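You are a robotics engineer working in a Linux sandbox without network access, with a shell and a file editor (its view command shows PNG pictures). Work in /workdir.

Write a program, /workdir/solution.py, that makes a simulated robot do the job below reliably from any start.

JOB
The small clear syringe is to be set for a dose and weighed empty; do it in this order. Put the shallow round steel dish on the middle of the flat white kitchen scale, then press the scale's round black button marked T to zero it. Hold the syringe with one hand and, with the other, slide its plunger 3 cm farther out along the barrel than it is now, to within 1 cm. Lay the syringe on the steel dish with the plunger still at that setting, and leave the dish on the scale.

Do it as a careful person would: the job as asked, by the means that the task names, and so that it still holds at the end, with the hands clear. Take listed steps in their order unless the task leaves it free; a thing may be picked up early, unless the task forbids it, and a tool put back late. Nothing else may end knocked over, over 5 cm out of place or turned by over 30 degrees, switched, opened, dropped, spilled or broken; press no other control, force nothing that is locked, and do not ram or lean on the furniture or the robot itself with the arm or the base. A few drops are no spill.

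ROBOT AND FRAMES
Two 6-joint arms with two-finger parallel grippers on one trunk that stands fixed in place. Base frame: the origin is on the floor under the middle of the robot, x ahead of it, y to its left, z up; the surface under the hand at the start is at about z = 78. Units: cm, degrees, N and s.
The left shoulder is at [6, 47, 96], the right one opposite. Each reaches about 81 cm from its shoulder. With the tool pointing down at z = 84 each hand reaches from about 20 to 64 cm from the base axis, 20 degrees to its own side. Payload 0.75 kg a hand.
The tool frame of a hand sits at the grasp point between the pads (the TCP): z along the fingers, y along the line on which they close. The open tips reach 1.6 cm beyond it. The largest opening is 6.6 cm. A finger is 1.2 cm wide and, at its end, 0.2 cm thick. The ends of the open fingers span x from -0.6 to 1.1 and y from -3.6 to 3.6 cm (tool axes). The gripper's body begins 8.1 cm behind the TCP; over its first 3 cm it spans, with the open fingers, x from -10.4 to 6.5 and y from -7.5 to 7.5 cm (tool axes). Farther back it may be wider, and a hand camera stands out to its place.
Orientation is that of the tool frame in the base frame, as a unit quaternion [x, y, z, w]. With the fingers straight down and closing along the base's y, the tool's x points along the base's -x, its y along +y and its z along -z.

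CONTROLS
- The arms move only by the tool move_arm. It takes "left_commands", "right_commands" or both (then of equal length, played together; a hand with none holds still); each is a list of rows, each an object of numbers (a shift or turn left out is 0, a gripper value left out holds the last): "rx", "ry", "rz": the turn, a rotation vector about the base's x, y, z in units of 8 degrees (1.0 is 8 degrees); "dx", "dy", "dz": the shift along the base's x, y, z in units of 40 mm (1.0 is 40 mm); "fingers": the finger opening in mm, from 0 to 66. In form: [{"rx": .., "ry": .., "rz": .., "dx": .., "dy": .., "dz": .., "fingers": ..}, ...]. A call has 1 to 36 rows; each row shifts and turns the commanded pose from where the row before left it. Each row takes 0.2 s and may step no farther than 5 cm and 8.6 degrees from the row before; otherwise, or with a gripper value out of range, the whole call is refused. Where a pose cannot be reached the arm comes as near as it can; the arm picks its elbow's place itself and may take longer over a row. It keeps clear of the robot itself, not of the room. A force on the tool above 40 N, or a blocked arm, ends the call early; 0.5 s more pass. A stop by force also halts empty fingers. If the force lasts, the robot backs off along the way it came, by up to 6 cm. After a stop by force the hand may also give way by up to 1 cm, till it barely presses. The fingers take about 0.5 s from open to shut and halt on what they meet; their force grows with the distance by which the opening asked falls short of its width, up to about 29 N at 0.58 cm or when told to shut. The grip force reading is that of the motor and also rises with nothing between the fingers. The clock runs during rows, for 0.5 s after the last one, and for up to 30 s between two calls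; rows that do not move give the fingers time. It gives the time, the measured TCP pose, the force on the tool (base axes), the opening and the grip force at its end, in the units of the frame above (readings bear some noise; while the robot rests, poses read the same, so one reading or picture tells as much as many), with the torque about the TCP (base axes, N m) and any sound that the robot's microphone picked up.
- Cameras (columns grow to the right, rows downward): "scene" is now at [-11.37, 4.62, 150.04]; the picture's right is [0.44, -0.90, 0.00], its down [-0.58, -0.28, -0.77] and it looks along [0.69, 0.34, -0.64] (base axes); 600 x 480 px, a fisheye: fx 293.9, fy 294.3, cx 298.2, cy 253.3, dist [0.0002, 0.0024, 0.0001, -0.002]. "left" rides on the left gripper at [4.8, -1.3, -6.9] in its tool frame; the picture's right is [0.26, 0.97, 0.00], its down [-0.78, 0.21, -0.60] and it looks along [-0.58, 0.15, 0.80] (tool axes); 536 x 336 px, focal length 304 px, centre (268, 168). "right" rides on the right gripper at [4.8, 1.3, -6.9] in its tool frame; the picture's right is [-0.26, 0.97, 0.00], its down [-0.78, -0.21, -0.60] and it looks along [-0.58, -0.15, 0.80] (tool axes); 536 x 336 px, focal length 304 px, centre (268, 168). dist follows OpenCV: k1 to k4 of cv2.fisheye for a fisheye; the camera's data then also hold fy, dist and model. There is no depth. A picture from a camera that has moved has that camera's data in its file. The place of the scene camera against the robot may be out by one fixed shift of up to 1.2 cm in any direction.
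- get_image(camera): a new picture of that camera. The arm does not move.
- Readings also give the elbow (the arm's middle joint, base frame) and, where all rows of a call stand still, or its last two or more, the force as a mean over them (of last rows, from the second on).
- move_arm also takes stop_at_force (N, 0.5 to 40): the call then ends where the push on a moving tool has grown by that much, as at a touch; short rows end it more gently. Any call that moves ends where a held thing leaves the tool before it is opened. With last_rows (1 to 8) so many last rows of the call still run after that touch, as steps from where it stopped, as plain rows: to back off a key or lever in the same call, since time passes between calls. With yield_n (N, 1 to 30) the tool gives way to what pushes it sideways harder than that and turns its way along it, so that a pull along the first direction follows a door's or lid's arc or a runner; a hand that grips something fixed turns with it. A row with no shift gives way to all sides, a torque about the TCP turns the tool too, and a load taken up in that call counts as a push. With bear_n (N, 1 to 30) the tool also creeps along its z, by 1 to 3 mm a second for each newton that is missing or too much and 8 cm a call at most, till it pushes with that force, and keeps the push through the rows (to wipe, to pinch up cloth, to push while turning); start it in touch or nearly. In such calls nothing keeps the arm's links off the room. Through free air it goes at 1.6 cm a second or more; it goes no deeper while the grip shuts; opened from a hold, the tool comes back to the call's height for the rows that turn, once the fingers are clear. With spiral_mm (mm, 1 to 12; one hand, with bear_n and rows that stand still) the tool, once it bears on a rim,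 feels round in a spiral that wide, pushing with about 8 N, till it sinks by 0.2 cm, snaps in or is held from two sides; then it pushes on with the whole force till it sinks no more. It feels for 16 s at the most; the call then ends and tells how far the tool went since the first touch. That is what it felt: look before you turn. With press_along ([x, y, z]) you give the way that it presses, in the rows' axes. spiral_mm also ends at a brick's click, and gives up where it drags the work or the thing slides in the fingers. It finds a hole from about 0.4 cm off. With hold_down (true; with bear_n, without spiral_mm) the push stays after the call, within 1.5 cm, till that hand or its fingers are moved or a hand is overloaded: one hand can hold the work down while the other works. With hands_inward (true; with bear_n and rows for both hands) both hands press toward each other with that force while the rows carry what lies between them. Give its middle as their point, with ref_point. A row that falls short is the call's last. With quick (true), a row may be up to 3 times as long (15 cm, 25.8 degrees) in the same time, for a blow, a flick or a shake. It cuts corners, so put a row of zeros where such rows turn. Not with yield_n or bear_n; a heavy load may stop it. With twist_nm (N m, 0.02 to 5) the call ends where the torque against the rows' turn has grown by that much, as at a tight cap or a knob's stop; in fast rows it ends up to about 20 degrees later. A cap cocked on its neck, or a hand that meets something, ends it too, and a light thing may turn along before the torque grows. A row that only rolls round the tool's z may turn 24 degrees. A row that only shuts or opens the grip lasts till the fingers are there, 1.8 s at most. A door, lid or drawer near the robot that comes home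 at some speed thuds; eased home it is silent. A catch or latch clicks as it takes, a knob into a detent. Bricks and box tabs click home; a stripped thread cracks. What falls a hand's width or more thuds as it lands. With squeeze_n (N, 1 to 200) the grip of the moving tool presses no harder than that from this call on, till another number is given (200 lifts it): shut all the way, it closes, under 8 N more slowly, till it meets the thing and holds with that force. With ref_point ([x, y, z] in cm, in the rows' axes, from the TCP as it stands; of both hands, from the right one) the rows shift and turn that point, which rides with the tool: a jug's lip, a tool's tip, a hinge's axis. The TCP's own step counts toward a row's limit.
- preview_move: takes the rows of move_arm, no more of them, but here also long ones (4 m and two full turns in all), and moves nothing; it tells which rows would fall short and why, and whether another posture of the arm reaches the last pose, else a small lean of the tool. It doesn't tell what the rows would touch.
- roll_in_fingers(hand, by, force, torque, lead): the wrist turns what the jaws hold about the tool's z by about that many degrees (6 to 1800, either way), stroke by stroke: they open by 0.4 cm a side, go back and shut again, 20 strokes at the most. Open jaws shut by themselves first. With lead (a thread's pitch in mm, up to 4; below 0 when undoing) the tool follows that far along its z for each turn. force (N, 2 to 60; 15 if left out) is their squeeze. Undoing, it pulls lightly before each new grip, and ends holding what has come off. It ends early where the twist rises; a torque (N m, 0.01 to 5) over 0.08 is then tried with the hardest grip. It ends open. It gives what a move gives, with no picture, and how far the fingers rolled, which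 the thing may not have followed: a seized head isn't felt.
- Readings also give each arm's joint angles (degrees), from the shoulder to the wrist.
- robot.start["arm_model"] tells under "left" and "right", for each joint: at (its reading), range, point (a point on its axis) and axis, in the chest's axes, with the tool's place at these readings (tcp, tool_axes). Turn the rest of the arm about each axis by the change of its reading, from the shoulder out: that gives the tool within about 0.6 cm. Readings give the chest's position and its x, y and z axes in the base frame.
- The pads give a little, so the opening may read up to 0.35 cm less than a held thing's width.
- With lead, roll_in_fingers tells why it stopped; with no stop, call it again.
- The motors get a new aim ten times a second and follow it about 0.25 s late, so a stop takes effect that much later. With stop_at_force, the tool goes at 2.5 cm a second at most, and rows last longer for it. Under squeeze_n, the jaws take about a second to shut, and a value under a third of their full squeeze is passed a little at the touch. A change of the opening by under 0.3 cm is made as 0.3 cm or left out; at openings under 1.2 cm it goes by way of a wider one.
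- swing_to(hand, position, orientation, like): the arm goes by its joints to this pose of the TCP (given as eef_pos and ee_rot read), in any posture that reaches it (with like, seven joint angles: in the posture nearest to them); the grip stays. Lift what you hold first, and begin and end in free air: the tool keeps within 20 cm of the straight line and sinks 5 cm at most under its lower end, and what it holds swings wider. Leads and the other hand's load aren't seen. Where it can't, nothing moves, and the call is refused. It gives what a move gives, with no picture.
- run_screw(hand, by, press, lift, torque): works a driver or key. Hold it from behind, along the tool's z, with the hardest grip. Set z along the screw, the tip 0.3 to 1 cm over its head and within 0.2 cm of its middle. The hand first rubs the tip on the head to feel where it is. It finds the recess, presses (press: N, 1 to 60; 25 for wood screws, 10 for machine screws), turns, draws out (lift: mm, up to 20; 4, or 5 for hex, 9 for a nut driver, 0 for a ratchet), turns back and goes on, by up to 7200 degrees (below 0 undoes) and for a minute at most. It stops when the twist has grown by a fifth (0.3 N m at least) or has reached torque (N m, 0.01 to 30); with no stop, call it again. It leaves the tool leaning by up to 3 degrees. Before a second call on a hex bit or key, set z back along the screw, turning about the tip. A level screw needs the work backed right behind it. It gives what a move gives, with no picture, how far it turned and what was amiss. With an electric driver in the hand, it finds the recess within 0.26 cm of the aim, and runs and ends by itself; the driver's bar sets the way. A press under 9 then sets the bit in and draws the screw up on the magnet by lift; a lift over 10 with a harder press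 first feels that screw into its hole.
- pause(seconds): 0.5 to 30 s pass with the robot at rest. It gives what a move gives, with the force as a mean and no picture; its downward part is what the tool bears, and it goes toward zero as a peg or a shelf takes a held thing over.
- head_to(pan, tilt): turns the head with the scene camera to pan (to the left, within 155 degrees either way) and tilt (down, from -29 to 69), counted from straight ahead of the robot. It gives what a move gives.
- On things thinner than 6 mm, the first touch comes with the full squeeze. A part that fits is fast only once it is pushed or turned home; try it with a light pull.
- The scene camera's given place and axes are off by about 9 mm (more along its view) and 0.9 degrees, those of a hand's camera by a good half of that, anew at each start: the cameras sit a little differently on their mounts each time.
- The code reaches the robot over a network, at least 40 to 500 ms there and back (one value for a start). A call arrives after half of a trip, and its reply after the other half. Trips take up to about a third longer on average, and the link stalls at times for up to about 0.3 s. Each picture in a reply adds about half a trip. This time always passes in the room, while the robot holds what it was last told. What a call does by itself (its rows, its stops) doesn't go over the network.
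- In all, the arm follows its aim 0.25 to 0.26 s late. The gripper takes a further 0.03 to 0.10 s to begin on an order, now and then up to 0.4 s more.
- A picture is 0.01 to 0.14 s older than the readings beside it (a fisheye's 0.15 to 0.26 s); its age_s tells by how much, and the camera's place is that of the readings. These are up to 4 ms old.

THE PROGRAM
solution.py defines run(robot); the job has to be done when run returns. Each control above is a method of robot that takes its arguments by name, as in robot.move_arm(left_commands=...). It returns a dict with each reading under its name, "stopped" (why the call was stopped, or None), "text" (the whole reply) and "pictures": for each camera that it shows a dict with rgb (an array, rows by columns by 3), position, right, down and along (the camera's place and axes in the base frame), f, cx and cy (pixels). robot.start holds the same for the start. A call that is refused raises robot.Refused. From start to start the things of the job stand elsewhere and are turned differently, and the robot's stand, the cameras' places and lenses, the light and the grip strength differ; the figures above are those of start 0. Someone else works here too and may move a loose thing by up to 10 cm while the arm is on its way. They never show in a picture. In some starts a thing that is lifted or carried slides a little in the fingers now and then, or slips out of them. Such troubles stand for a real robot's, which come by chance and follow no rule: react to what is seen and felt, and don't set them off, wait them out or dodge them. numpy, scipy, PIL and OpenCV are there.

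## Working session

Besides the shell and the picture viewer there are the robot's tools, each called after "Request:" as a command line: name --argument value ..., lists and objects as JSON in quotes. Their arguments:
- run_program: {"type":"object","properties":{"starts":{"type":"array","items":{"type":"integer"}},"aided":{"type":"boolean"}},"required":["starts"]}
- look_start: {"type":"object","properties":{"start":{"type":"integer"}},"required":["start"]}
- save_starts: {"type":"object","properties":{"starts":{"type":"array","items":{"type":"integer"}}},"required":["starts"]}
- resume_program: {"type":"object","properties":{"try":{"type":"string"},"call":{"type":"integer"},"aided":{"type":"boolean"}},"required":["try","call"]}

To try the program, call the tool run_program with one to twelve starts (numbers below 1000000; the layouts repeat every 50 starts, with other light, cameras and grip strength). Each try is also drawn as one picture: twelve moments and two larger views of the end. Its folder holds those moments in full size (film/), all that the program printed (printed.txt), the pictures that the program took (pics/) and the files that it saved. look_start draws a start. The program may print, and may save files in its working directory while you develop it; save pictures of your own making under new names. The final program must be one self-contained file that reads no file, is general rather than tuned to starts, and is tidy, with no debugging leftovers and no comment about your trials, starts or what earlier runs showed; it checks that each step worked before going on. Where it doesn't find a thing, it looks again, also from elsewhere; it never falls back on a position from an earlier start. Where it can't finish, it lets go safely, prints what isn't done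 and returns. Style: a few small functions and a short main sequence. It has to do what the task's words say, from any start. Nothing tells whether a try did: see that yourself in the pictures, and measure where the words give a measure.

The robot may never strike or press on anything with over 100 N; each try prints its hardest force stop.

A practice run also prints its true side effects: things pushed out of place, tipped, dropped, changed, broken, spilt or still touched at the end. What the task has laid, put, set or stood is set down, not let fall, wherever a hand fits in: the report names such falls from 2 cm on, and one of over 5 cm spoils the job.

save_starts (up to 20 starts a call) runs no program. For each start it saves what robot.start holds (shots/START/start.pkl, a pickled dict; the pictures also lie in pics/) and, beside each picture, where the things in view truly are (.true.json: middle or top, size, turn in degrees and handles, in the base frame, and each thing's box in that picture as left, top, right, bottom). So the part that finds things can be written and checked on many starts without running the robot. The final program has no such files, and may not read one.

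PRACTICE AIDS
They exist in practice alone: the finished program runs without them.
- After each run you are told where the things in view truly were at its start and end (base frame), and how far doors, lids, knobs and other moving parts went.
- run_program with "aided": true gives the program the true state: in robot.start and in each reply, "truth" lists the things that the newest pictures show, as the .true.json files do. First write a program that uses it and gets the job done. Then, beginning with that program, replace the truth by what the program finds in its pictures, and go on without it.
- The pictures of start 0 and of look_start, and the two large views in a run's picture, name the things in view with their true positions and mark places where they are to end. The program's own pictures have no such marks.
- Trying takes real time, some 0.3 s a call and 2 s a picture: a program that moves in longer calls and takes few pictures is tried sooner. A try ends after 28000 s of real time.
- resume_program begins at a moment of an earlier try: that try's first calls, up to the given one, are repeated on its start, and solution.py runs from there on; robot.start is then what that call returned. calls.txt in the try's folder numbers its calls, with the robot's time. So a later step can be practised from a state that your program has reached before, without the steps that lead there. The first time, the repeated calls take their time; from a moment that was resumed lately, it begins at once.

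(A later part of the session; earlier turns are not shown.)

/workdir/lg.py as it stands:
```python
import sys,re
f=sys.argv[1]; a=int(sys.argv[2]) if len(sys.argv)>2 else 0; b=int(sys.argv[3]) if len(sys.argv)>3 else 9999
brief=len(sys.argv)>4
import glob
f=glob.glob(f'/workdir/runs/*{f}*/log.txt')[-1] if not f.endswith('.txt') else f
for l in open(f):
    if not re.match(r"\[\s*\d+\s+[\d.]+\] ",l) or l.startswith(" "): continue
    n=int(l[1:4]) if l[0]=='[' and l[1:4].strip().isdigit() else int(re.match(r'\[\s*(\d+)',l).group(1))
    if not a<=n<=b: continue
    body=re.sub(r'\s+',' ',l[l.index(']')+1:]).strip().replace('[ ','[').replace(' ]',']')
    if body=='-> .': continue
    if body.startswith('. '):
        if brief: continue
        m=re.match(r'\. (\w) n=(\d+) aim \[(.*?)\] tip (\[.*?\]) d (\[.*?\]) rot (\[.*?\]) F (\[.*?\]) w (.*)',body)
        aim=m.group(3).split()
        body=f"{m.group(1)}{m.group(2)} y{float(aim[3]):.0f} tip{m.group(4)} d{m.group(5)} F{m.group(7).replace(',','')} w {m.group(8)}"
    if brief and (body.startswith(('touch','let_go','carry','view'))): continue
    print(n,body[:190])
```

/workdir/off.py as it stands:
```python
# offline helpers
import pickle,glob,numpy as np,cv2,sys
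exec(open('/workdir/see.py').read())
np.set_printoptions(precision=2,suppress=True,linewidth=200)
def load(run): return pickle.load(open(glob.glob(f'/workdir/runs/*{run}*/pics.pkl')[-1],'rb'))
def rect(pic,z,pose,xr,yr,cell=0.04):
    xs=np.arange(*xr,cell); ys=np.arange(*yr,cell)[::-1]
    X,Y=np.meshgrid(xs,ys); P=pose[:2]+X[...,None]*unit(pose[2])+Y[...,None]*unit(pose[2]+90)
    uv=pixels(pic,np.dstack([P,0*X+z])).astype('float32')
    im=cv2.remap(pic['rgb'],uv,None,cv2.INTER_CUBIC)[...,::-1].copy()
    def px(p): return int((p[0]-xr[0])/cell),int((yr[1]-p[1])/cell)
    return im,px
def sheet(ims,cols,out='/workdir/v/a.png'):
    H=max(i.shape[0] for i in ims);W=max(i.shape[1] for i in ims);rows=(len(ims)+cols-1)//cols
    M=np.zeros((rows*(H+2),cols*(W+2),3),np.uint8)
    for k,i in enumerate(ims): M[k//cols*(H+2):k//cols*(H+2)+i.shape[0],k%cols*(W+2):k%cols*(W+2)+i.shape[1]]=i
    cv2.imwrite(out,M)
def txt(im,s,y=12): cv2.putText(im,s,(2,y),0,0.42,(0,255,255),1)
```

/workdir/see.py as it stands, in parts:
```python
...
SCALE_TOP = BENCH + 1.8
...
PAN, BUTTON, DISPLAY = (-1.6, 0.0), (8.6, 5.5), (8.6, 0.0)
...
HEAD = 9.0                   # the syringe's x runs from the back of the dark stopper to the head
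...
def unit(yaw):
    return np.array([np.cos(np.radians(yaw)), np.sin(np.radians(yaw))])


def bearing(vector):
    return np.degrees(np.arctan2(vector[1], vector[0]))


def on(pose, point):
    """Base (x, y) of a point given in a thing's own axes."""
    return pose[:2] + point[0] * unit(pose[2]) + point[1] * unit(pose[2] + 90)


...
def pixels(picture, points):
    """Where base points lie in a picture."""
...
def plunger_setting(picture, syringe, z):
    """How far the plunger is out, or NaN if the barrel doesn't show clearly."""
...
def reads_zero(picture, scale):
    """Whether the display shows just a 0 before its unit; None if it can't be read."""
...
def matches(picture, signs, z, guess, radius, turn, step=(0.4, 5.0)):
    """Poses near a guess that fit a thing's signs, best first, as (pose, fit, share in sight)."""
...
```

Request:
run_program --starts '[8,9,10,11,12,13]' --aided true

```text
start 8: the program ran to its end; ended at 321 s after 248 calls; force stops 0; side effects: none; picture: runs/009_start8/film.png
truly, at the start (base frame, cm): screw dish middle [39.8, -6.1, 79.2], turned -9.0 degrees; kitchen scale pan top [45.0, 10.2, 79.8], turned 180.0 degrees; kitchen scale tare button middle [39.5, 20.6, 79.9], slid to -0.0 (shut 0.0, open 0.2); syringe middle [43.0, -18.6, 78.8], turned 136.0 degrees; syringe plunger middle [40.6, -16.2, 78.9], slid to 1.0 (shut 0.0, open 5.4); kitchen scale middle [45.0, 12.0, 78.9], turned 180.0 degrees; torch switch middle [66.3, -11.5, 81.6], slid to -0.0 (shut 0.0, open 0.6); pocket torch middle [67.2, -11.1, 79.7], turned 20.0 degrees; striped mug middle [58.6, -40.9, 82.5], turned -149.0 degrees; cup size dial middle [56.8, -52.5, 105.6], turned to 0.0 degrees (shut 0.0, open 120.0); blue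 screwdriver middle [68.7, -25.6, 78.7], turned -172.0 degrees
truly, at the end (base frame, cm): screw dish middle [44.2, 10.3, 81.0], turned -6.0 degrees; kitchen scale pan top [45.0, 10.2, 79.8], turned 180.0 degrees; kitchen scale tare button middle [39.5, 20.6, 79.9], slid to -0.0 (shut 0.0, open 0.2); syringe middle [44.1, 11.9, 82.9], turned -90.0 degrees; syringe plunger middle [44.1, 5.4, 82.6], slid to 4.03 (shut 0.0, open 5.4); cup size dial middle [56.8, -52.5, 105.6], turned to 0.0 degrees (shut 0.0, open 120.0); kitchen scale middle [45.0, 12.0, 78.9], turned 180.0 degrees; drip grid middle [46.0, -59.9, 81.3], turned 180.0 degrees; striped mug middle [58.6, -40.9, 82.5], turned -149.0 degrees; pliers middle [60.2, 39.2, 78.8], turned 158.0 degrees; casing screw middle [63.6, 26.9, 78.2], turned -125.0 degrees; drip tray middle [55.2, -61.3, 80.5], slid to 11.5 (shut 0.0, open 23.0); aroma dial middle [56.7, -68.5, 105.3], turned to 0.0 degrees (shut 0.0, open 120.0); flat brush middle [65.8, -32.7, 78.4], turned -170.0 degrees; flat screwdriver middle [63.0, 49.5, 79.5], turned -163.0 degrees; blue screwdriver middle [68.7, -25.6, 78.7], turned -172.0 degrees
truly, parts that move: kitchen scale tare button slides from 0 (shut) to 2 (open) mm: -0 at the start, -0 to 2 on the way, -0 at the end; syringe plunger slides from 0 (shut) to 54 (open) mm: 10 at the start, 10 to 40.3 on the way, 40.3 at the end; torch switch slides from 0 (shut) to 6 (open) mm: -0 at the start, -0 to -0 on the way, -0 at the end; cup size dial turns from 0 (shut) to 120 (open) degrees: 0 at the start, 0 to 0 on the way, 0 at the end; drip tray slides from 0 (shut) to 230 (open) mm: 115 at the start, 115 to 115 on the way, 115 at the end; aroma dial turns from 0 (shut) to 120 (open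) degrees: 0 at the start, 0 to 0 on the way, 0 at the end; coffee spout slides from 0 (shut) to 12 (open) mm: 0 at the start, 0 to 0 on the way, 0 at the end
Setback: a thing is no longer where it was seen
Done.
calls 248 pics 37 time 320.6

start 9: the program ran to its end; ended at 1020 s after 686 calls; force stops 0; side effects: none; picture: runs/009_start9/film.png
truly, at the start (base frame, cm): screw dish middle [28.8, -0.1, 79.2], turned -17.0 degrees; kitchen scale pan top [45.0, 10.2, 79.8], turned 180.0 degrees; kitchen scale tare button middle [39.5, 20.6, 79.9], slid to -0.0 (shut 0.0, open 0.2); syringe middle [44.6, -13.8, 78.8], turned 131.0 degrees; syringe plunger middle [42.4, -11.2, 78.9], slid to 1.0 (shut 0.0, open 5.4); kitchen scale middle [45.0, 12.0, 78.9], turned 180.0 degrees; torch switch middle [66.3, -11.5, 81.6], slid to -0.0 (shut 0.0, open 0.6); pocket torch middle [67.2, -11.1, 79.7], turned 20.0 degrees; striped mug middle [58.6, -40.9, 82.5], turned -149.0 degrees
truly, at the end (base frame, cm): screw dish middle [46.5, 9.0, 81.0], turned -2.0 degrees; kitchen scale pan top [45.0, 10.2, 79.8], turned 180.0 degrees; kitchen scale tare button middle [39.5, 20.6, 79.9], slid to -0.0 (shut 0.0, open 0.2); syringe middle [44.6, -13.8, 78.8], turned 131.0 degrees; syringe plunger middle [42.4, -11.2, 78.9], slid to 1.0 (shut 0.0, open 5.4); cup size dial middle [56.8, -52.5, 105.6], turned to 0.0 degrees (shut 0.0, open 120.0); drip grid middle [46.0, -59.9, 81.3], turned 180.0 degrees; striped mug middle [58.6, -40.9, 82.5], turned -149.0 degrees; kitchen scale middle [45.0, 12.0, 78.9], turned 180.0 degrees; pliers middle [60.2, 39.2, 78.8], turned 158.0 degrees; drip tray middle [55.2, -61.3, 80.5], slid to 11.5 (shut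 0.0, open 23.0); flat brush middle [65.8, -32.7, 78.4], turned -170.0 degrees; blue screwdriver middle [68.7, -25.6, 78.7], turned -172.0 degrees; aroma dial middle [56.7, -68.5, 105.3], turned to 0.0 degrees (shut 0.0, open 120.0); grounds box middle [59.0, -62.4, 83.3], turned 180.0 degrees
truly, parts that move: kitchen scale tare button slides from 0 (shut) to 2 (open) mm: -0 at the start, -0 to -0 on the way, -0 at the end; syringe plunger slides from 0 (shut) to 54 (open) mm: 10 at the start, 10 to 10 on the way, 10 at the end; torch switch slides from 0 (shut) to 6 (open) mm: -0 at the start, -0 to -0 on the way, -0 at the end; coffee spout slides from 0 (shut) to 12 (open) mm: 0 at the start, 0 to 0 on the way, 0 at the end; drip tray slides from 0 (shut) to 230 (open) mm: 115 at the start, 115 to 115 on the way, 115 at the end; aroma dial turns from 0 (shut) to 120 (open) degrees: 0 at the start, 0 to 0 on the way, 0 at the end; cup size dial turns from 0 (shut) to 120 (open) degrees: 0 at the start, 0 to 0 on the way, 0 at the end
Setback: the dish isn't on the middle of the scale
Setback: the dish isn't on the middle of the scale
Setback: the dish isn't on the middle of the scale
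Setback: the dish isn't on the middle of the scale
Not done: dish on the scale and zeroed; plunger set and syringe on the dish
calls 686 pics 72 time 1020.2

start 10: the program ran to its end; ended at 432 s after 334 calls; force stops 0; side effects: none; picture: runs/009_start10/film.png
truly, at the start (base frame, cm): screw dish middle [30.4, -15.0, 79.2], turned -93.0 degrees; kitchen scale pan top [45.0, 5.2, 79.8], turned 180.0 degrees; kitchen scale tare button middle [39.5, 15.6, 79.9], slid to -0.0 (shut 0.0, open 0.2); syringe middle [51.6, -20.6, 78.8], turned 109.0 degrees; syringe plunger middle [50.5, -17.4, 78.9], slid to 1.0 (shut 0.0, open 5.4); kitchen scale middle [45.0, 7.0, 78.9], turned 180.0 degrees; espresso cup middle [63.0, 0.0, 80.8], turned -160.0 degrees; torch switch middle [66.3, -16.5, 81.6], slid to -0.0 (shut 0.0, open 0.6); casing screw middle [60.7, 23.7, 78.2], turned -20.0 degrees; pocket torch middle [67.2, -16.1, 79.7], turned 20.0 degrees; blue screwdriver middle [68.7, -30.6, 78.7], turned -172.0 degrees; striped mug middle [58.6, -45.9, 82.5], turned -149.0 degrees; casing screw middle [63.6, 21.9, 78.2], turned -125.0 degrees; espresso cup middle [71.0, 5.0, 80.8], turned -90.0 degrees; flat brush middle [65.8, -37.7, 78.4], turned -170.0 degrees; casing screw middle [67.1, 24.2, 78.2], turned -80.0 degrees
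truly, at the end (base frame, cm): screw dish middle [44.6, 5.9, 81.0], turned -84.0 degrees; kitchen scale pan top [45.0, 5.2, 79.8], turned 180.0 degrees; kitchen scale tare button middle [39.5, 15.6, 79.9], slid to -0.0 (shut 0.0, open 0.2); syringe middle [44.6, 7.8, 82.9], turned -90.0 degrees; syringe plunger middle [44.7, 1.2, 82.6], slid to 4.25 (shut 0.0, open 5.4); striped mug middle [58.6, -45.9, 82.5], turned -149.0 degrees; kitchen scale middle [45.0, 7.0, 78.9], turned 180.0 degrees; drip grid middle [45.9, -64.9, 81.3], turned 180.0 degrees; pliers middle [60.2, 34.2, 78.8], turned 158.0 degrees; flat screwdriver middle [63.0, 44.5, 79.5], turned -163.0 degrees; blue screwdriver middle [68.7, -30.6, 78.7], turned -172.0 degrees; casing screw middle [63.6, 21.9, 78.2], turned -125.0 degrees; flat brush middle [65.8, -37.7, 78.4], turned -170.0 degrees
truly, parts that move: kitchen scale tare button slides from 0 (shut) to 2 (open) mm: -0 at the start, -0 to 2 on the way, -0 at the end; syringe plunger slides from 0 (shut) to 54 (open) mm: 10 at the start, 9.4 to 42.5 on the way, 42.5 at the end; torch switch slides from 0 (shut) to 6 (open) mm: -0 at the start, -0 to -0 on the way, -0 at the end; coffee spout slides from 0 (shut) to 12 (open) mm: 0 at the start, 0 to 0 on the way, 0 at the end; drip tray slides from 0 (shut) to 230 (open) mm: 115 at the start, 115 to 115 on the way, 115 at the end
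Done.
calls 334 pics 41 time 431.7

start 11: the program ran to its end; ended at 409 s after 308 calls; force stops 0; side effects: none; picture: runs/009_start11/film.png
truly, at the start (base frame, cm): screw dish middle [27.4, -6.5, 79.2], turned 89.0 degrees; kitchen scale pan top [40.0, 10.2, 79.8], turned 180.0 degrees; kitchen scale tare button middle [34.5, 20.6, 79.9], slid to -0.0 (shut 0.0, open 0.2); syringe middle [48.5, -11.8, 78.8], turned 145.0 degrees; syringe plunger middle [45.7, -9.9, 78.9], slid to 1.0 (shut 0.0, open 5.4); kitchen scale middle [40.0, 12.0, 78.9], turned 180.0 degrees; espresso cup middle [58.0, 5.0, 80.8], turned -160.0 degrees; torch switch middle [61.3, -11.5, 81.6], slid to -0.0 (shut 0.0, open 0.6); pocket torch middle [62.2, -11.1, 79.7], turned 20.0 degrees; casing screw middle [55.7, 28.7, 78.2], turned -20.0 degrees; casing screw middle [58.6, 26.9, 78.2], turned -125.0 degrees; blue screwdriver middle [63.7, -25.6, 78.7], turned -172.0 degrees; espresso cup middle [66.0, 10.0, 80.8], turned -90.0 degrees; striped mug middle [53.6, -40.9, 82.5], turned -149.0 degrees; casing screw middle [62.1, 29.2, 78.2], turned -80.0 degrees; flat brush middle [60.8, -32.7, 78.4], turned -170.0 degrees
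truly, at the end (base frame, cm): screw dish middle [40.0, 10.9, 81.0], turned 110.0 degrees; kitchen scale pan top [40.0, 10.2, 79.8], turned 180.0 degrees; syringe middle [27.8, -10.0, 78.8], turned -92.0 degrees; syringe plunger middle [27.5, -16.5, 78.9], slid to 4.07 (shut 0.0, open 5.4); striped mug middle [53.6, -40.9, 82.5], turned -149.0 degrees; coffee spout middle [49.2, -60.6, 92.6], slid to 0.0 (shut 0.0, open 1.2); drip grid middle [41.0, -59.9, 81.3], turned 180.0 degrees; kitchen scale middle [40.0, 12.0, 78.9], turned 180.0 degrees; pliers middle [55.2, 39.2, 78.8], turned 158.0 degrees; drip tray middle [50.2, -61.2, 80.5], slid to 11.5 (shut 0.0, open 23.0); flat brush middle [60.8, -32.7, 78.4], turned -170.0 degrees; blue screwdriver middle [63.7, -25.6, 78.7], turned -172.0 degrees; grounds box middle [54.0, -62.4, 83.3], turned 180.0 degrees
truly, parts that move: kitchen scale tare button slides from 0 (shut) to 2 (open) mm: -0 at the start, -0 to 2 on the way, -0 at the end; syringe plunger slides from 0 (shut) to 54 (open) mm: 10 at the start, 9 to 40.7 on the way, 40.7 at the end; torch switch slides from 0 (shut) to 6 (open) mm: -0 at the start, -0 to -0 on the way, -0 at the end; cup size dial turns from 0 (shut) to 120 (open) degrees: 0 at the start, 0 to 0 on the way, 0 at the end; drip tray slides from 0 (shut) to 230 (open) mm: 115 at the start, 115 to 115 on the way, 115 at the end; aroma dial turns from 0 (shut) to 120 (open) degrees: 0 at the start, 0 to 0 on the way, 0 at the end; coffee spout slides from 0 (shut) to 12 (open) mm: 0 at the start, 0 to 0 on the way, 0 at the end
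Setback: the plunger's setting can't be seen
Setback: the plunger's setting can't be seen
Setback: the plunger's setting can't be seen
Setback: the plunger's setting can't be seen
Not done: plunger set and syringe on the dish
calls 308 pics 55 time 408.5

start 12: the program ran to its end; ended at 314 s after 254 calls; force stops 0; side effects: none; picture: runs/009_start12/film.png
truly, at the start (base frame, cm): screw dish middle [34.8, -15.7, 79.2], turned 160.0 degrees; kitchen scale pan top [50.0, 5.2, 79.8], turned 180.0 degrees; kitchen scale tare button middle [44.5, 15.6, 79.9], slid to -0.0 (shut 0.0, open 0.2); syringe middle [49.4, -20.3, 78.8], turned 38.0 degrees; syringe plunger middle [52.1, -18.2, 78.9], slid to 1.0 (shut 0.0, open 5.4); kitchen scale middle [50.0, 7.0, 78.9], turned 180.0 degrees; torch switch middle [71.3, -16.5, 81.6], slid to -0.0 (shut 0.0, open 0.6); pocket torch middle [72.2, -16.2, 79.7], turned 20.0 degrees; striped mug middle [63.6, -45.9, 82.5], turned -149.0 degrees
truly, at the end (base frame, cm): screw dish middle [50.1, 5.6, 81.0], turned -176.0 degrees; kitchen scale pan top [50.0, 5.2, 79.8], turned 180.0 degrees; kitchen scale tare button middle [44.5, 15.6, 79.9], slid to -0.0 (shut 0.0, open 0.2); syringe middle [50.3, 7.4, 82.9], turned -90.0 degrees; syringe plunger middle [50.3, 1.1, 82.7], slid to 3.93 (shut 0.0, open 5.4); cup size dial middle [61.8, -57.5, 105.6], turned to 0.0 degrees (shut 0.0, open 120.0); kitchen scale middle [50.0, 7.0, 78.9], turned 180.0 degrees; striped mug middle [63.6, -45.9, 82.5], turned -149.0 degrees; drip grid middle [50.9, -64.9, 81.3], turned 180.0 degrees; pliers middle [65.2, 34.2, 78.8], turned 158.0 degrees
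truly, parts that move: kitchen scale tare button slides from 0 (shut) to 2 (open) mm: -0 at the start, -0 to 2 on the way, -0 at the end; syringe plunger slides from 0 (shut) to 54 (open) mm: 10 at the start, 8.9 to 39.3 on the way, 39.3 at the end; torch switch slides from 0 (shut) to 6 (open) mm: -0 at the start, -0 to -0 on the way, -0 at the end; coffee spout slides from 0 (shut) to 12 (open) mm: 0 at the start, 0 to 0 on the way, 0 at the end; cup size dial turns from 0 (shut) to 120 (open) degrees: 0 at the start, 0 to 0 on the way, 0 at the end
Done.
calls 254 pics 36 time 314.4

start 13: the program ran to its end; ended at 400 s after 285 calls; force stops 0; side effects: none; picture: runs/009_start13/film.png
truly, at the start (base frame, cm): screw dish middle [39.6, -10.9, 79.2], turned 83.0 degrees; kitchen scale pan top [50.0, 10.2, 79.8], turned 180.0 degrees; kitchen scale tare button middle [44.5, 20.6, 79.9], slid to -0.0 (shut 0.0, open 0.2); syringe middle [52.9, -16.6, 78.8], turned 128.0 degrees; syringe plunger middle [50.9, -13.9, 78.9], slid to 1.0 (shut 0.0, open 5.4); kitchen scale middle [50.0, 12.0, 78.9], turned 180.0 degrees; striped mug middle [63.6, -40.9, 82.5], turned -149.0 degrees; torch switch middle [71.3, -11.5, 81.6], slid to -0.0 (shut 0.0, open 0.6); blue screwdriver middle [73.7, -25.6, 78.7], turned -172.0 degrees; pocket torch middle [72.2, -11.2, 79.7], turned 20.0 degrees; espresso cup middle [68.0, 5.0, 80.8], turned -160.0 degrees; casing screw middle [65.7, 28.7, 78.2], turned -20.0 degrees; flat brush middle [70.8, -32.7, 78.4], turned -170.0 degrees
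truly, at the end (base frame, cm): screw dish middle [50.3, 10.8, 81.0], turned 102.0 degrees; kitchen scale pan top [50.0, 10.2, 79.8], turned 180.0 degrees; kitchen scale tare button middle [44.5, 20.6, 79.9], slid to -0.0 (shut 0.0, open 0.2); syringe middle [50.0, 12.3, 82.9], turned -91.0 degrees; syringe plunger middle [49.9, 6.2, 82.6], slid to 3.72 (shut 0.0, open 5.4); kitchen scale middle [50.0, 12.0, 78.9], turned 180.0 degrees; cup size dial middle [61.8, -52.5, 105.6], turned to 0.0 degrees (shut 0.0, open 120.0); drip grid middle [51.0, -59.9, 81.3], turned 180.0 degrees; striped mug middle [63.6, -40.9, 82.5], turned -149.0 degrees; pliers middle [65.2, 39.2, 78.8], turned 158.0 degrees
truly, parts that move: kitchen scale tare button slides from 0 (shut) to 2 (open) mm: -0 at the start, -0 to 2 on the way, -0 at the end; syringe plunger slides from 0 (shut) to 54 (open) mm: 10 at the start, 9.2 to 37.2 on the way, 37.2 at the end; torch switch slides from 0 (shut) to 6 (open) mm: -0 at the start, -0 to -0 on the way, -0 at the end; coffee spout slides from 0 (shut) to 12 (open) mm: 0 at the start, 0 to 0 on the way, 0 at the end; cup size dial turns from 0 (shut) to 120 (open) degrees: 0 at the start, 0 to 0 on the way, 0 at the end
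Done.
calls 285 pics 37 time 399.6
```

```bash
cd /workdir; python3 lg.py 009_start9 0 230 b | grep -vE "SETBACK|^[0-9]+ grip|^[0-9]+ confirm|find_" | cut -c1-170
```

```text
0 prepare .
2 calibrate right [32 -16]
8 camera_shift . (., ., .) 6.60
8 -> ([-0.87 -0.18 0.5], 0.6786049)
8 hand_skew [1.59 -1.68 -0.05] 303
8 shift [-0.87 -0.18 0.5] skew [1.59 -1.68 -0.05]
10 calibrate left [32 8]
16 camera_shift . (., ., .) 6.60
16 -> ([0.44 -0.2 -0.17], 0.6170352)
16 hand_skew [-0.85 3.93 5.32] 295
16 shift [0.44 -0.2 -0.17] skew [-0.85 3.93 5.32]
16 tare .
16 place_dish . 1.20
20 matches scale_signs z=79.80 [([44.66, 12.18, 89.77], 0.89, 1.0), ([44.7, 11.96, -89.88], 0.63, 1.0), ([33.24, 1.31, 173.26], 0.54, 1.0)] 0.4s
22 matches scale_signs z=79.80 [([45.3, 11.81, 88.84], 0.92, 0.91), ([45.31, 11.82, 88.89], 0.92, 0.91), ([44.42, 11.08, 82.58], 0.7, 0.9)] 0.1s
22 truth kitchen scale [45.0, 12.0, 78.9] 180.0
26 matches dish_signs z=80.35 [([28.04, -0.41, 0.0], 0.91, 1.0), ([26.82, -0.55, 0.0], 0.82, 1.0), ([28.23, 0.11, 0.0], 0.8, 1.0)] 0.1s
28 matches dish_signs z=80.35 [([28.67, -1.02, 0.0], 0.88, 1.0), ([27.08, -1.3, 0.0], 0.58, 1.0), ([28.18, 0.84, 0.0], 0.54, 1.0)] 0.1s
28 -> left
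28 truth screw dish [28.8, -0.1, 79.2] -17.0
28 move_dish . left [45.27 10.21]
32 matches dish_signs z=80.35 [([28.17, -0.74, 0.0], 0.89, 0.53), ([28.64, -0.5, 0.0], 0.7, 0.49), ([29.76, -1.83, 0.0], 0.28, 0.5)] 0.1s
32 -> [28.17 -0.74 0.]
32 truth screw dish [28.8, -0.1, 79.2] -17.0
32 truth syringe [44.6, -13.8, 78.8] 131.0
32 truth syringe plunger [42.4, -11.2, 78.9] None
32 truth kitchen scale tare button [39.5, 20.6, 79.9] None
43 -> 78.74
44 -> 0.65
48 matches dish_signs z=85.33 [([42.79, 11.31, 0.0], 0.68, 0.32), ([42.07, 7.29, 0.0], 0.59, 0.33), ([46.98, 12.44, 0.0], 0.22, 0.5)] 0.1s
48 -> [42.79 11.31 0.]
48 truth screw dish [44.9, 11.5, 83.8] 6.0
48 truth syringe [44.6, -13.8, 78.8] 131.0
48 truth syringe plunger [42.4, -11.2, 78.9] None
48 truth kitchen scale tare button [39.5, 20.6, 79.9] None
60 -> 80.47
65 matches scale_signs z=79.80 [([45.25, 11.75, 90.62], 0.92, 0.88), ([45.23, 11.8, 89.15], 0.91, 0.88), ([45.05, 11.84, -91.77], 0.61, 0.89)] 0.2s
65 truth kitchen scale [45.0, 12.0, 78.9] 180.0
67 matches dish_signs z=82.15 [([47.09, 10.31, 0.0], 0.88, 0.99), ([45.42, 11.21, 0.0], 0.63, 1.0), ([46.71, 11.84, 0.0], 0.54, 0.91)] 0.1s
67 -> left
67 truth screw dish [47.3, 10.6, 81.0] 6.0
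67 move_dish . left [45.26 10.15]
71 matches dish_signs z=82.15 [([46.45, 10.07, 0.0], 0.84, 0.53), ([47.77, 10.03, 0.0], 0.39, 0.51)] 0.1s
71 -> [46.45 10.07 0.]
71 truth screw dish [47.3, 10.6, 81.0] 6.0
71 truth syringe [44.6, -13.8, 78.8] 131.0
71 truth syringe plunger [42.4, -11.2, 78.9] None
71 truth kitchen scale tare button [39.5, 20.6, 79.9] None
82 -> 80.61
83 -> 0.58
88 matches dish_signs z=84.13 [([42.96, 11.67, 0.0], 0.71, 0.32), ([43.01, 8.85, 0.0], 0.48, 0.31), ([44.52, 8.16, 0.0], 0.37, 0.32)] 0.1s
88 -> [42.96 11.67 0.]
88 truth screw dish [45.2, 11.8, 82.5] 5.0
88 truth syringe [44.6, -13.8, 78.8] 131.0
88 truth syringe plunger [42.4, -11.2, 78.9] None
88 truth kitchen scale tare button [39.5, 20.6, 79.9] None
101 -> 80.34
106 matches scale_signs z=79.80 [([45.01, 11.53, 88.58], 0.9, 0.89), ([45.02, 11.52, 88.53], 0.9, 0.89), ([45.23, 14.57, -87.42], 0.59, 0.91)] 0.2s
106 truth kitchen scale [45.0, 12.0, 78.9] 180.0
108 matches dish_signs z=82.15 [([47.16, 10.12, 0.0], 0.88, 1.0), ([45.55, 10.99, 0.0], 0.63, 1.0), ([46.93, 11.56, 0.0], 0.55, 0.91)] 0.1s
108 -> left
108 truth screw dish [47.4, 10.4, 81.0] 3.0
108 move_dish . left [44.97 9.93]
112 matches dish_signs z=82.15 [([46.56, 9.91, 0.0], 0.84, 0.52), ([47.6, 9.77, 0.0], 0.45, 0.54)] 0.0s
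112 -> [46.56 9.91 0.]
112 truth screw dish [47.4, 10.4, 81.0] 3.0
112 truth syringe [44.6, -13.8, 78.8] 131.0
112 truth syringe plunger [42.4, -11.2, 78.9] None
112 truth kitchen scale tare button [39.5, 20.6, 79.9] None
123 -> 80.48
124 -> 0.63
129 matches dish_signs z=84.16 [([42.76, 12.46, 0.0], 0.75, 0.33), ([42.69, 11.13, 0.0], 0.68, 0.31), ([42.05, 7.31, 0.0], 0.59, 0.34)] 0.1s
129 -> [42.76 12.46 0.]
129 truth screw dish [44.7, 11.5, 82.6] 0.0
129 truth syringe [44.6, -13.8, 78.8] 131.0
129 truth syringe plunger [42.4, -11.2, 78.9] None
129 truth kitchen scale tare button [39.5, 20.6, 79.9] None
140 -> 80.37
145 matches scale_signs z=79.80 [([44.97, 11.5, 88.71], 0.92, 0.89), ([44.98, 11.5, 88.71], 0.92, 0.89), ([45.0, 12.89, -90.5], 0.69, 0.92)] 0.1s
145 truth kitchen scale [45.0, 12.0, 78.9] 180.0
147 matches dish_signs z=82.15 [([46.74, 8.87, 0.0], 0.87, 1.0), ([45.11, 9.69, 0.0], 0.64, 1.0), ([47.13, 9.99, 0.0], 0.54, 0.99)] 0.1s
147 -> left
147 truth screw dish [47.0, 9.0, 81.0] -1.0
147 move_dish . left [44.93 9.9]
151 matches dish_signs z=82.15 [([46.11, 8.63, 0.0], 0.84, 0.51), ([47.63, 8.73, 0.0], 0.35, 0.52)] 0.1s
151 -> [46.11 8.63 0.]
151 truth screw dish [47.0, 9.0, 81.0] -1.0
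151 truth syringe [44.6, -13.8, 78.8] 131.0
151 truth syringe plunger [42.4, -11.2, 78.9] None
151 truth kitchen scale tare button [39.5, 20.6, 79.9] None
163 -> 80.48
164 -> 0.62
168 matches dish_signs z=83.95 [([42.66, 12.38, 0.0], 0.72, 0.34), ([42.46, 11.2, 0.0], 0.65, 0.33), ([41.89, 7.16, 0.0], 0.55, 0.36)] 0.1s
168 -> [42.66 12.38 0.]
168 truth screw dish [44.5, 11.3, 82.4] -2.0
168 truth syringe [44.6, -13.8, 78.8] 131.0
168 truth syringe plunger [42.4, -11.2, 78.9] None
168 truth kitchen scale tare button [39.5, 20.6, 79.9] None
180 -> 80.38
183 recover .
183 tare .
183 place_dish . 1.20
185 matches scale_signs z=79.80 [([44.97, 11.5, 88.39], 0.91, 0.89), ([44.99, 11.51, 88.29], 0.91, 0.89), ([44.89, 12.9, -90.55], 0.66, 0.93)] 0.2s
185 truth kitchen scale [45.0, 12.0, 78.9] 180.0
187 matches dish_signs z=82.15 [([46.43, 8.81, 0.0], 0.87, 1.0), ([44.91, 9.84, 0.0], 0.63, 1.0), ([46.6, 10.14, 0.0], 0.53, 1.0)] 0.1s
187 -> left
187 truth screw dish [46.7, 9.0, 81.0] -2.0
187 move_dish . left [44.92 9.9]
191 matches dish_signs z=82.15 [([45.8, 8.55, 0.0], 0.84, 0.52), ([47.29, 8.68, 0.0], 0.38, 0.51)] 0.1s
191 -> [45.8 8.55 0.]
191 truth screw dish [46.7, 9.0, 81.0] -2.0
191 truth syringe [44.6, -13.8, 78.8] 131.0
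191 truth syringe plunger [42.4, -11.2, 78.9] None
191 truth kitchen scale tare button [39.5, 20.6, 79.9] None
202 -> 80.46
203 -> 0.66
207 matches dish_signs z=83.96 [([42.46, 12.32, 0.0], 0.72, 0.33), ([41.83, 7.16, 0.0], 0.64, 0.33), ([42.24, 10.7, 0.0], 0.63, 0.3)] 0.1s
207 -> [42.46 12.32 0.]
207 truth screw dish [44.5, 11.4, 82.4] -2.0
207 truth syringe [44.6, -13.8, 78.8] 131.0
207 truth syringe plunger [42.4, -11.2, 78.9] None
207 truth kitchen scale tare button [39.5, 20.6, 79.9] None
219 -> 80.40
224 matches scale_signs z=79.80 [([44.94, 11.53, 88.64], 0.91, 0.89), ([44.94, 11.53, 88.58], 0.91, 0.89), ([44.89, 12.92, -90.44], 0.68, 0.91)] 0.2s
224 truth kitchen scale [45.0, 12.0, 78.9] 180.0
226 matches dish_signs z=82.15 [([46.64, 8.91, 0.0], 0.88, 1.0), ([45.01, 9.72, 0.0], 0.65, 1.0), ([46.74, 10.2, 0.0], 0.55, 1.0)] 0.2s
226 -> left
226 truth screw dish [46.9, 9.1, 81.0] -3.0
226 move_dish . left [44.9 9.93]
230 matches dish_signs z=82.15 [([46.1, 8.65, 0.0], 0.82, 0.52), ([46.81, 8.7, 0.0], 0.58, 0.52)] 0.1s
230 -> [46.1 8.65 0.]
230 truth screw dish [46.9, 9.1, 81.0] -3.0
230 truth syringe [44.6, -13.8, 78.8] 131.0
230 truth syringe plunger [42.4, -11.2, 78.9] None
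230 truth kitchen scale tare button [39.5, 20.6, 79.9] None
```

```bash
cd /workdir; python3 lg.py 009_start11 80 400 b | grep -vE "^[0-9]+ grip |^[0-9]+ confirm" | cut -c1-150 | head -120
```

```text
86 -> 79.83
88 shows_zero .
92 -> True
92 set_dose .
92 stage_syringe .
92 find_syringe .
96 matches bar_signs z=78.85 [([49.52, -11.4, -35.37], 0.67, 1.0), ([49.54, -11.4, -35.35], 0.67, 1.0), ([48.8, -10.9, -36.65], 0.65, 1.0)] 0.5s
98 matches syringe_signs z=78.85 [([49.64, -11.54, 147.06], 0.86, 0.9), ([46.02, -9.43, -24.02], 0.56, 1.0), ([43.84, -7.24, -38.27], 0.77, 0.72)] 0.4
100 matches syringe_signs z=78.85 [([49.55, -11.48, 146.3], 0.84, 1.0), ([42.31, -6.47, -35.24], 0.71, 0.97), ([42.29, -6.51, -34.89], 0.71, 0.97)] 0.
100 -> right
100 truth syringe [48.5, -11.8, 78.8] 145.0
100 truth syringe plunger [45.7, -9.9, 78.9] None
100 bare_spot . . cost .
104 matches scale_signs z=79.80 [([42.38, 12.46, 90.01], 0.86, 1.0), ([44.12, 11.4, 72.2], 0.57, 1.0), ([42.38, 9.4, 90.01], 0.49, 1.0)] 0.1s
104 -> [27. -7.]
104 move_syringe . right [27. -7. -90.] [0. 0.]
104 grip_syringe . right 1.50 -33.70 [0. 0.]
108 matches syringe_signs z=78.85 [([49.57, -11.54, -210.13], 0.94, 0.6)] 0.1s
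108 -> [49.57 -11.54 -210.13]
108 truth screw dish [40.0, 10.9, 81.0] 110.0
108 truth syringe [48.5, -11.8, 78.8] 145.0
108 truth syringe plunger [45.7, -9.9, 78.9] None
108 truth kitchen scale tare button [34.5, 20.6, 79.9] None
119 -> 77.96
120 -> 0.02
120 -> 0.02
137 -> 78.00
140 find_syringe .
143 matches syringe_signs z=78.85 [([27.12, -6.59, -91.11], 0.92, 1.0), ([26.7, -14.08, 84.28], 0.67, 1.0), ([26.85, -15.89, 88.15], 0.65, 1.0)] 0.5s
143 -> right
143 truth syringe [27.7, -9.7, 78.8] -91.0
143 truth syringe plunger [27.6, -13.1, 78.9] None
143 measure .
145 matches syringe_signs z=78.85 [([27.28, -7.82, -93.18], 0.93, 1.0), ([26.87, -7.9, -89.19], 0.89, 1.0), ([27.23, -5.41, -93.82], 0.69, 1.0)] 0.1s
145 plunger_setting . [27.28 -7.82 -93.18] 78.85
145 -> 1.05
147 matches syringe_signs z=78.85 [([27.35, -7.85, -93.17], 0.94, 1.0), ([26.98, -7.93, -89.43], 0.92, 1.0), ([27.29, -5.41, -93.69], 0.63, 1.0)] 0.1s
147 plunger_setting . [27.35 -7.85 -93.17] 78.85
147 -> 1.00
147 -> 1.02
147 truth syringe [27.7, -9.7, 78.8] -91.0
147 truth syringe plunger [27.6, -13.1, 78.9] None
147 slide_plunger . 3.00
148 grip_syringe . left -0.30 86.83 [-1.22 -21.97]
152 matches syringe_signs z=78.85 [([27.52, -7.87, -86.21], 0.92, 0.56)] 0.0s
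152 -> [27.52 -7.87 -86.21]
152 truth screw dish [40.0, 10.9, 81.0] 110.0
152 truth syringe [27.7, -9.7, 78.8] -91.0
152 truth syringe plunger [27.6, -13.1, 78.9] None
152 truth kitchen scale tare button [34.5, 20.6, 79.9] None
163 -> 78.23
164 -> 0.25
164 -> 0.25
164 grip_syringe . right 8.65 -93.17 [1.66 29.95]
168 matches syringe_signs z=78.85 [([27.29, -8.57, -92.3], 0.99, 0.57), ([27.09, -8.57, -90.19], 0.98, 0.57), ([27.58, -6.34, -95.1], 0.89, 0.44)] 0.1
168 -> [27.29 -8.57 -92.3]
168 truth screw dish [40.0, 10.9, 81.0] 110.0
168 truth syringe [27.3, -9.8, 78.9] -91.0
168 truth syringe plunger [27.3, -13.2, 78.9] None
168 truth kitchen scale tare button [34.5, 20.6, 79.9] None
181 -> 77.78
182 -> 0.46
182 -> 0.46
194 measure .
199 matches syringe_signs z=78.85 [([26.83, -10.7, -89.51], 0.95, 1.0), ([26.82, -10.72, -89.59], 0.95, 1.0), ([27.51, -7.72, -95.72], 0.53, 1.0)] 0.1
199 plunger_setting . [26.83 -10.7 -89.51] 78.85
199 -> nan
201 matches syringe_signs z=78.85 [([27.1, -10.74, -93.13], 0.94, 1.0), ([27.1, -10.75, -93.16], 0.94, 1.0), ([26.91, -8.36, -88.92], 0.6, 1.0)] 0.2s
201 plunger_setting . [27.1 -10.74 -93.13] 78.85
201 -> nan
203 matches syringe_signs z=78.85 [([27.05, -10.73, -93.0], 0.93, 1.0), ([26.64, -10.67, -88.6], 0.9, 1.0), ([26.85, -8.25, -88.73], 0.64, 1.0)] 0.1s
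203 plunger_setting . [27.05 -10.73 -93.] 78.85
203 -> nan
205 matches syringe_signs z=78.85 [([27.11, -10.95, -92.69], 0.95, 1.0), ([27.11, -10.95, -92.71], 0.95, 1.0), ([26.93, -8.23, -88.92], 0.56, 1.0)] 0.
205 plunger_setting . [27.11 -10.95 -92.69] 78.85
205 -> 3.75
205 SETBACK the plunger's setting can't be seen
205 SETBACK the plunger's setting can't be seen
205 recover .
205 shows_zero .
209 -> True
209 set_dose .
209 stage_syringe .
209 find_syringe .
212 matches syringe_signs z=78.85 [([27.17, -9.19, -90.49], 0.93, 1.0), ([27.2, -18.13, 91.0], 0.69, 1.0), ([27.43, -16.74, 95.43], 0.66, 1.0)] 0.6s
212 -> right
212 truth syringe [27.4, -9.9, 78.8] -90.0
212 truth syringe plunger [27.4, -16.0, 78.9] None
212 measure .
214 matches syringe_signs z=78.85 [([26.68, -10.79, -88.82], 0.93, 1.0), ([27.05, -11.04, -91.6], 0.9, 1.0), ([26.88, -8.2, -88.89], 0.67, 1.0)] 0.2s
214 plunger_setting . [26.68 -10.79 -88.82] 78.85
214 -> nan
216 matches syringe_signs z=78.85 [([27.1, -10.73, -93.05], 0.93, 1.0), ([26.7, -10.72, -88.93], 0.92, 1.0), ([26.91, -8.32, -88.84], 0.61, 1.0)] 0.2s
216 plunger_setting . [27.1 -10.73 -93.05] 78.85
216 -> nan
218 matches syringe_signs z=78.85 [([27.05, -10.77, -93.16], 0.92, 1.0), ([27.04, -10.76, -93.0], 0.92, 1.0), ([27.04, -10.76, -93.12], 0.92, 1.0)] 0.
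218 plunger_setting . [27.05 -10.77 -93.16] 78.85
218 -> nan
220 matches syringe_signs z=78.85 [([27.09, -10.99, -92.97], 0.94, 1.0), ([26.67, -11.0, -87.9], 0.9, 1.0), ([26.93, -8.27, -89.18], 0.56, 1.0)] 0.1s
220 plunger_setting . [27.09 -10.99 -92.97] 78.85
220 -> nan
220 SETBACK the plunger's setting can't be seen
220 SETBACK the plunger's setting can't be seen
220 recover .
220 shows_zero .
224 -> True
224 set_dose .
224 stage_syringe .
224 find_syringe .
227 matches syringe_signs z=78.85 [([27.19, -9.19, -90.7], 0.93, 1.0), ([27.22, -18.15, 91.33], 0.68, 1.0), ([27.21, -18.16, 91.13], 0.68, 1.0)] 0.5s
227 -> right
227 truth syringe [27.4, -9.9, 78.8] -90.0
227 truth syringe plunger [27.4, -16.0, 78.9] None
227 measure .
229 matches syringe_signs z=78.85 [([27.06, -10.78, -92.72], 0.93, 1.0), ([27.07, -11.36, -93.09], 0.85, 1.0), ([26.87, -8.31, -88.89], 0.67, 1.0)] 0.
229 plunger_setting . [27.06 -10.78 -92.72] 78.85
229 -> 3.60
231 matches syringe_signs z=78.85 [([27.09, -10.73, -92.72], 0.93, 1.0), ([26.62, -10.99, -88.07], 0.84, 1.0), ([27.04, -8.36, -93.32], 0.6, 1.0)] 0.1
231 plunger_setting . [27.09 -10.73 -92.72] 78.85
231 -> 3.55
```

```bash
cd /workdir; cat > t9.py <<'E'
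from off import *
run=sys.argv[1]; calls=[int(c) for c in sys.argv[2:]]
ims=[]
for e in load(run):
    if e['signs']=='syringe_signs' and e['call'] in calls:
        p=e['found'][0][0]
        im,px=rect(e['pic'],e['z'],p,(-8,11),(-2.6,2.6),0.02)
        for x in (0,HEAD): cv2.line(im,px((x,-2.6)),px((x,-1.6)),(0,0,255),1)
        cv2.line(im,px((-8,0)),px((-7.3,0)),(0,0,255),1);cv2.line(im,px((10,0)),px((11,0)),(0,0,255),1)
        txt(im,f"{e['call']} {p}"); ims.append(im)
sheet(ims,1)
E
python3 t9.py 009_start11 145 199 201 205
```

```text
(no output)
```

View /workdir/v/a.png

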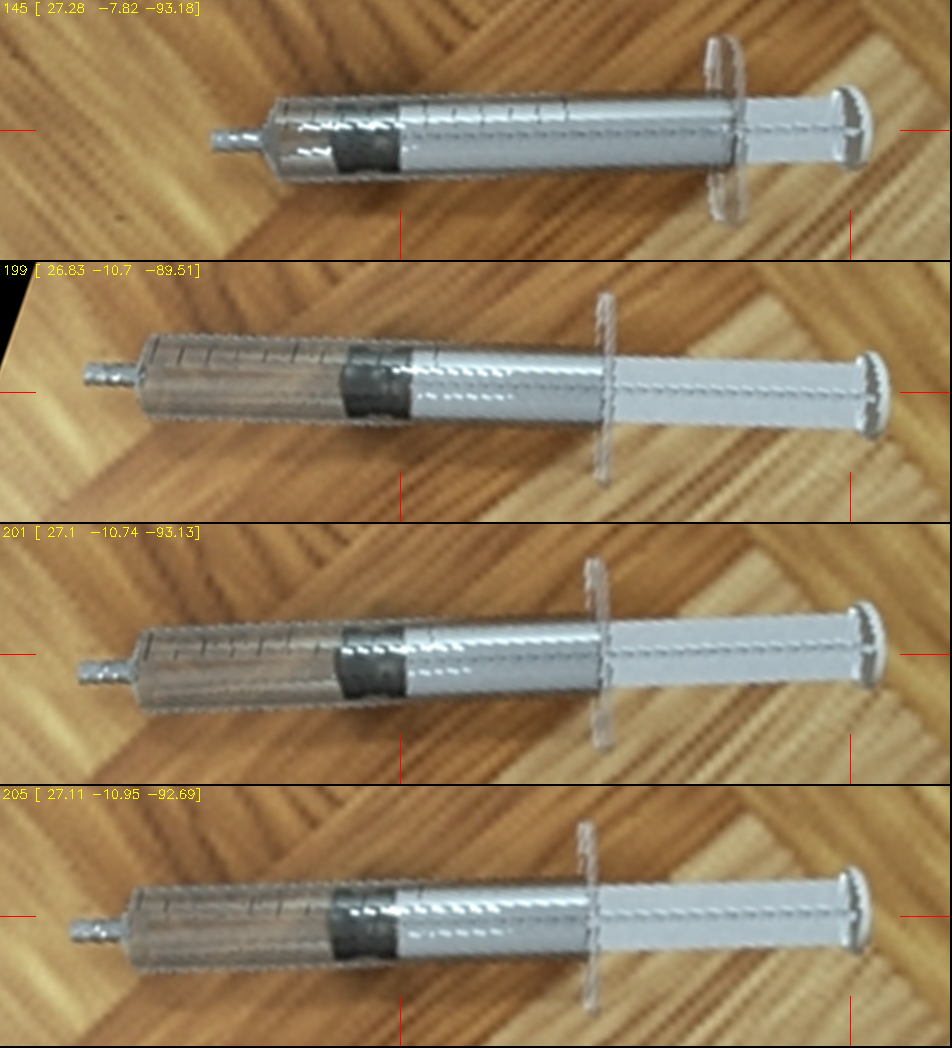

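```bash
cd /workdir; cat > t10.py <<'E'
from off import *
import off, os
from multiprocessing import Pool
def truth_pose(T):
    c=np.array(T['syringe']['centre']); p=np.array(T['syringe plunger']['centre']); yaw=bearing(p-c)
    if T['syringe'].get('yaw') is not None: yaw=T['syringe']['yaw']
    return np.r_[p[:2]-4.85*unit(yaw),yaw]
def one(run):
  out=[]
  for e in pickle.load(open(run,'rb')):
    if e['signs']=='syringe_signs' and 'syringe plunger' in e['truth']:
        tp=truth_pose(e['truth']); z=e['z']; r=e['args'][1]
        kind={8:'find',4:'meas',3:'dish',1.5:'conf'}.get(r,'?')
        if kind=='find': f=matches(e['pic'],syringe_signs,z,e['args'][0],8,180,(0.45,6))
        else: f=matches(e['pic'],syringe_signs,z,*e['args'])
        isgood=lambda m: np.hypot(*(m[0]-tp)[:2])<1.6 and abs((m[0][2]-tp[2]+180)%360-180)<12
        good=[m for m in f if isgood(m)]; bad=[m for m in f if not isgood(m)]
        d=dict(run=run.split('/')[-2],call=e['call'],kind=kind,first=bool(good) and good[0] is f[0],true=good[0][1] if good else 0,
               false=max([m[1] for m in bad if m[2]>0.6],default=0),dyaw=(good[0][0][2]-tp[2]+180)%360-180 if good else np.nan,dset=np.nan,sc=np.nan,nxt=np.nan)
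        if good and kind=='meas':
            T=e['truth']; true=np.linalg.norm(np.array(T['syringe']['centre'])-T['syringe plunger']['centre'])-2.45
            d['dset']=plunger_setting(e['pic'],good[0][0],z)-true
        out.append(d)
  return out
if __name__=='__main__':
    runs=[r for r in sorted(glob.glob('runs/*/pics.pkl')) if r.split('/')[1]>=(sys.argv[1] if len(sys.argv)>1 else '007')]
    D=sum(Pool(os.cpu_count()).map(one,runs),[])
    for k in ('find','meas','conf','dish'):
        S=[d for d in D if d['kind']==k]
        if not S: continue
        g=lambda n: np.array([d[n] for d in S],float)
        print(k,len(S),'first',int(g('first').sum()),'true',np.percentile(g('true')[g('true')>0],[0,10,50]),'false',np.percentile(g('false'),[50,90,100]),'dyaw rms %.2f max %.2f'%(np.sqrt(np.nanmean(g('dyaw')**2)),np.nanmax(abs(g('dyaw')))), 'margin',np.percentile((g('true')-g('false'))[g('true')>0],[0,10,50]))
        if k=='meas': print('  set nan',int(np.isnan(g('dset')).sum()),'mean %.2f'%np.nanmean(g('dset')),np.nanpercentile(g('dset'),[0,10,90,100]))
        for d in S:
            if not d['first'] or (k=='meas' and not abs(d['dset'])<0.35): print('   ',{a:(round(float(b),2) if isinstance(b,(float,np.floating)) else b) for a,b in d.items() if a not in('sc','nxt','kind')})
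E
nproc; time OMP_NUM_THREADS=1 python3 t10.py | cut -c1-200 | tail -40
```

```text
2
find 36 first 32 true [0.75 0.81 0.86] false [0.69 0.86 0.93] dyaw rms 1.77 max 3.93 margin [0.05 0.09 0.17]
    {'run': '009_start11', 'call': 143, 'first': False, 'true': 0, 'false': 0.92, 'dyaw': nan, 'dset': nan}
    {'run': '009_start11', 'call': 212, 'first': False, 'true': 0, 'false': 0.93, 'dyaw': nan, 'dset': nan}
    {'run': '009_start11', 'call': 227, 'first': False, 'true': 0, 'false': 0.93, 'dyaw': nan, 'dset': nan}
    {'run': '009_start11', 'call': 299, 'first': False, 'true': 0, 'false': 0.93, 'dyaw': nan, 'dset': nan}
meas 56 first 56 true [0.89 0.93 0.95] false [0.57 0.67 0.7 ] dyaw rms 2.11 max 3.70 margin [0.24 0.27 0.37]
  set nan 15 mean 0.03 [-0.2  -0.1   0.15  0.4 ]
    {'run': '009_start10', 'call': 181, 'first': True, 'true': 0.94, 'false': 0.61, 'dyaw': -2.49, 'dset': 0.4}
    {'run': '009_start11', 'call': 199, 'first': True, 'true': 0.95, 'false': 0.53, 'dyaw': 0.49, 'dset': nan}
    {'run': '009_start11', 'call': 201, 'first': True, 'true': 0.94, 'false': 0.6, 'dyaw': -3.13, 'dset': nan}
    {'run': '009_start11', 'call': 203, 'first': True, 'true': 0.93, 'false': 0.64, 'dyaw': -3.0, 'dset': nan}
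    {'run': '009_start11', 'call': 214, 'first': True, 'true': 0.93, 'false': 0.67, 'dyaw': 1.18, 'dset': nan}
    {'run': '009_start11', 'call': 216, 'first': True, 'true': 0.93, 'false': 0.61, 'dyaw': -3.05, 'dset': nan}
    {'run': '009_start11', 'call': 218, 'first': True, 'true': 0.92, 'false': 0.68, 'dyaw': -3.16, 'dset': nan}
    {'run': '009_start11', 'call': 220, 'first': True, 'true': 0.94, 'false': 0.56, 'dyaw': -2.97, 'dset': nan}
    {'run': '009_start11', 'call': 280, 'first': True, 'true': 0.94, 'false': 0.58, 'dyaw': -3.7, 'dset': nan}
    {'run': '009_start11', 'call': 282, 'first': True, 'true': 0.94, 'false': 0.65, 'dyaw': -3.59, 'dset': nan}
    {'run': '009_start11', 'call': 284, 'first': True, 'true': 0.95, 'false': 0.69, 'dyaw': -3.38, 'dset': nan}
    {'run': '009_start11', 'call': 286, 'first': True, 'true': 0.94, 'false': 0.58, 'dyaw': -3.44, 'dset': nan}
    {'run': '009_start11', 'call': 301, 'first': True, 'true': 0.95, 'false': 0.7, 'dyaw': -3.67, 'dset': nan}
    {'run': '009_start11', 'call': 303, 'first': True, 'true': 0.94, 'false': 0.61, 'dyaw': -3.4, 'dset': nan}
    {'run': '009_start11', 'call': 305, 'first': True, 'true': 0.95, 'false': 0.68, 'dyaw': -3.39, 'dset': nan}
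    {'run': '009_start11', 'call': 307, 'first': True, 'true': 0.93, 'false': 0.59, 'dyaw': -3.29, 'dset': nan}
conf 61 first 60 true [0.84 0.9  0.95] false [0.   0.   0.46] dyaw rms 2.68 max 6.78 margin [0.47 0.85 0.94]
    {'run': '008_start6', 'call': 205, 'first': False, 'true': 0.93, 'false': 0, 'dyaw': 0.1, 'dset': nan}
dish 13 first 9 true [0.71 0.72 0.78] false [0.62 0.65 0.66] dyaw rms 2.29 max 3.62 margin [0.11 0.11 0.17]
    {'run': '008_start2', 'call': 263, 'first': False, 'true': 0.75, 'false': 0.57, 'dyaw': -0.95, 'dset': nan}
    {'run': '009_start11', 'call': 292, 'first': False, 'true': 0, 'false': 0.64, 'dyaw': nan, 'dset': nan}
    {'run': '009_start11', 'call': 294, 'first': False, 'true': 0, 'false': 0.65, 'dyaw': nan, 'dset': nan}
    {'run': '009_start11', 'call': 296, 'first': False, 'true': 0, 'false': 0.61, 'dyaw': nan, 'dset': nan}
real	0m19.136s
user	0m33.491s
sys	0m1.866s
```

```bash
cd /workdir; cat > t11.py <<'E'
from off import *
ims=[]
for run in sys.argv[1:]:
  for e in load(run):
    if e['signs']=='zero':
        p=np.r_[on(e['scale'],DISPLAY),e['scale'][2]-90]
        im,px=rect(e['pic'],SCALE_TOP,np.r_[p[:2],p[2]+180],(-4,4),(-2,2),0.04)
        txt(im,f"{run[-7:]} {e['call']} {e['found']} {reads_zero(e['pic'],e['scale'])}"); ims.append(im)
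sheet(ims,5)
E
python3 t11.py 009_start11 009_start8 009_start10 009_start12 009_start13; cp v/a.png v/b.png; cat > t12.py <<'E'
from off import *
ims=[]
for run in sys.argv[1:]:
  for e in load(run):
    if e['signs']=='syringe_signs' and e['args'][1]==3:
        im=e['pic']['rgb'][...,::-1].copy(); p=e['found'][0][0]
        for x in (0,HEAD):
            u=pixels(e['pic'],np.r_[on(p,(x,0)),e['z']]); cv2.circle(im,np.int32(u),3,(0,0,255),-1)
        txt(im,f"{run} {e['call']} {e['found'][0][1]:.2f}"); ims.append(im)
sheet(ims[:6],2)
E
python3 t12.py 009_start8 009_start10 009_start12 009_start13 009_start11
```

```text
(no output)
```

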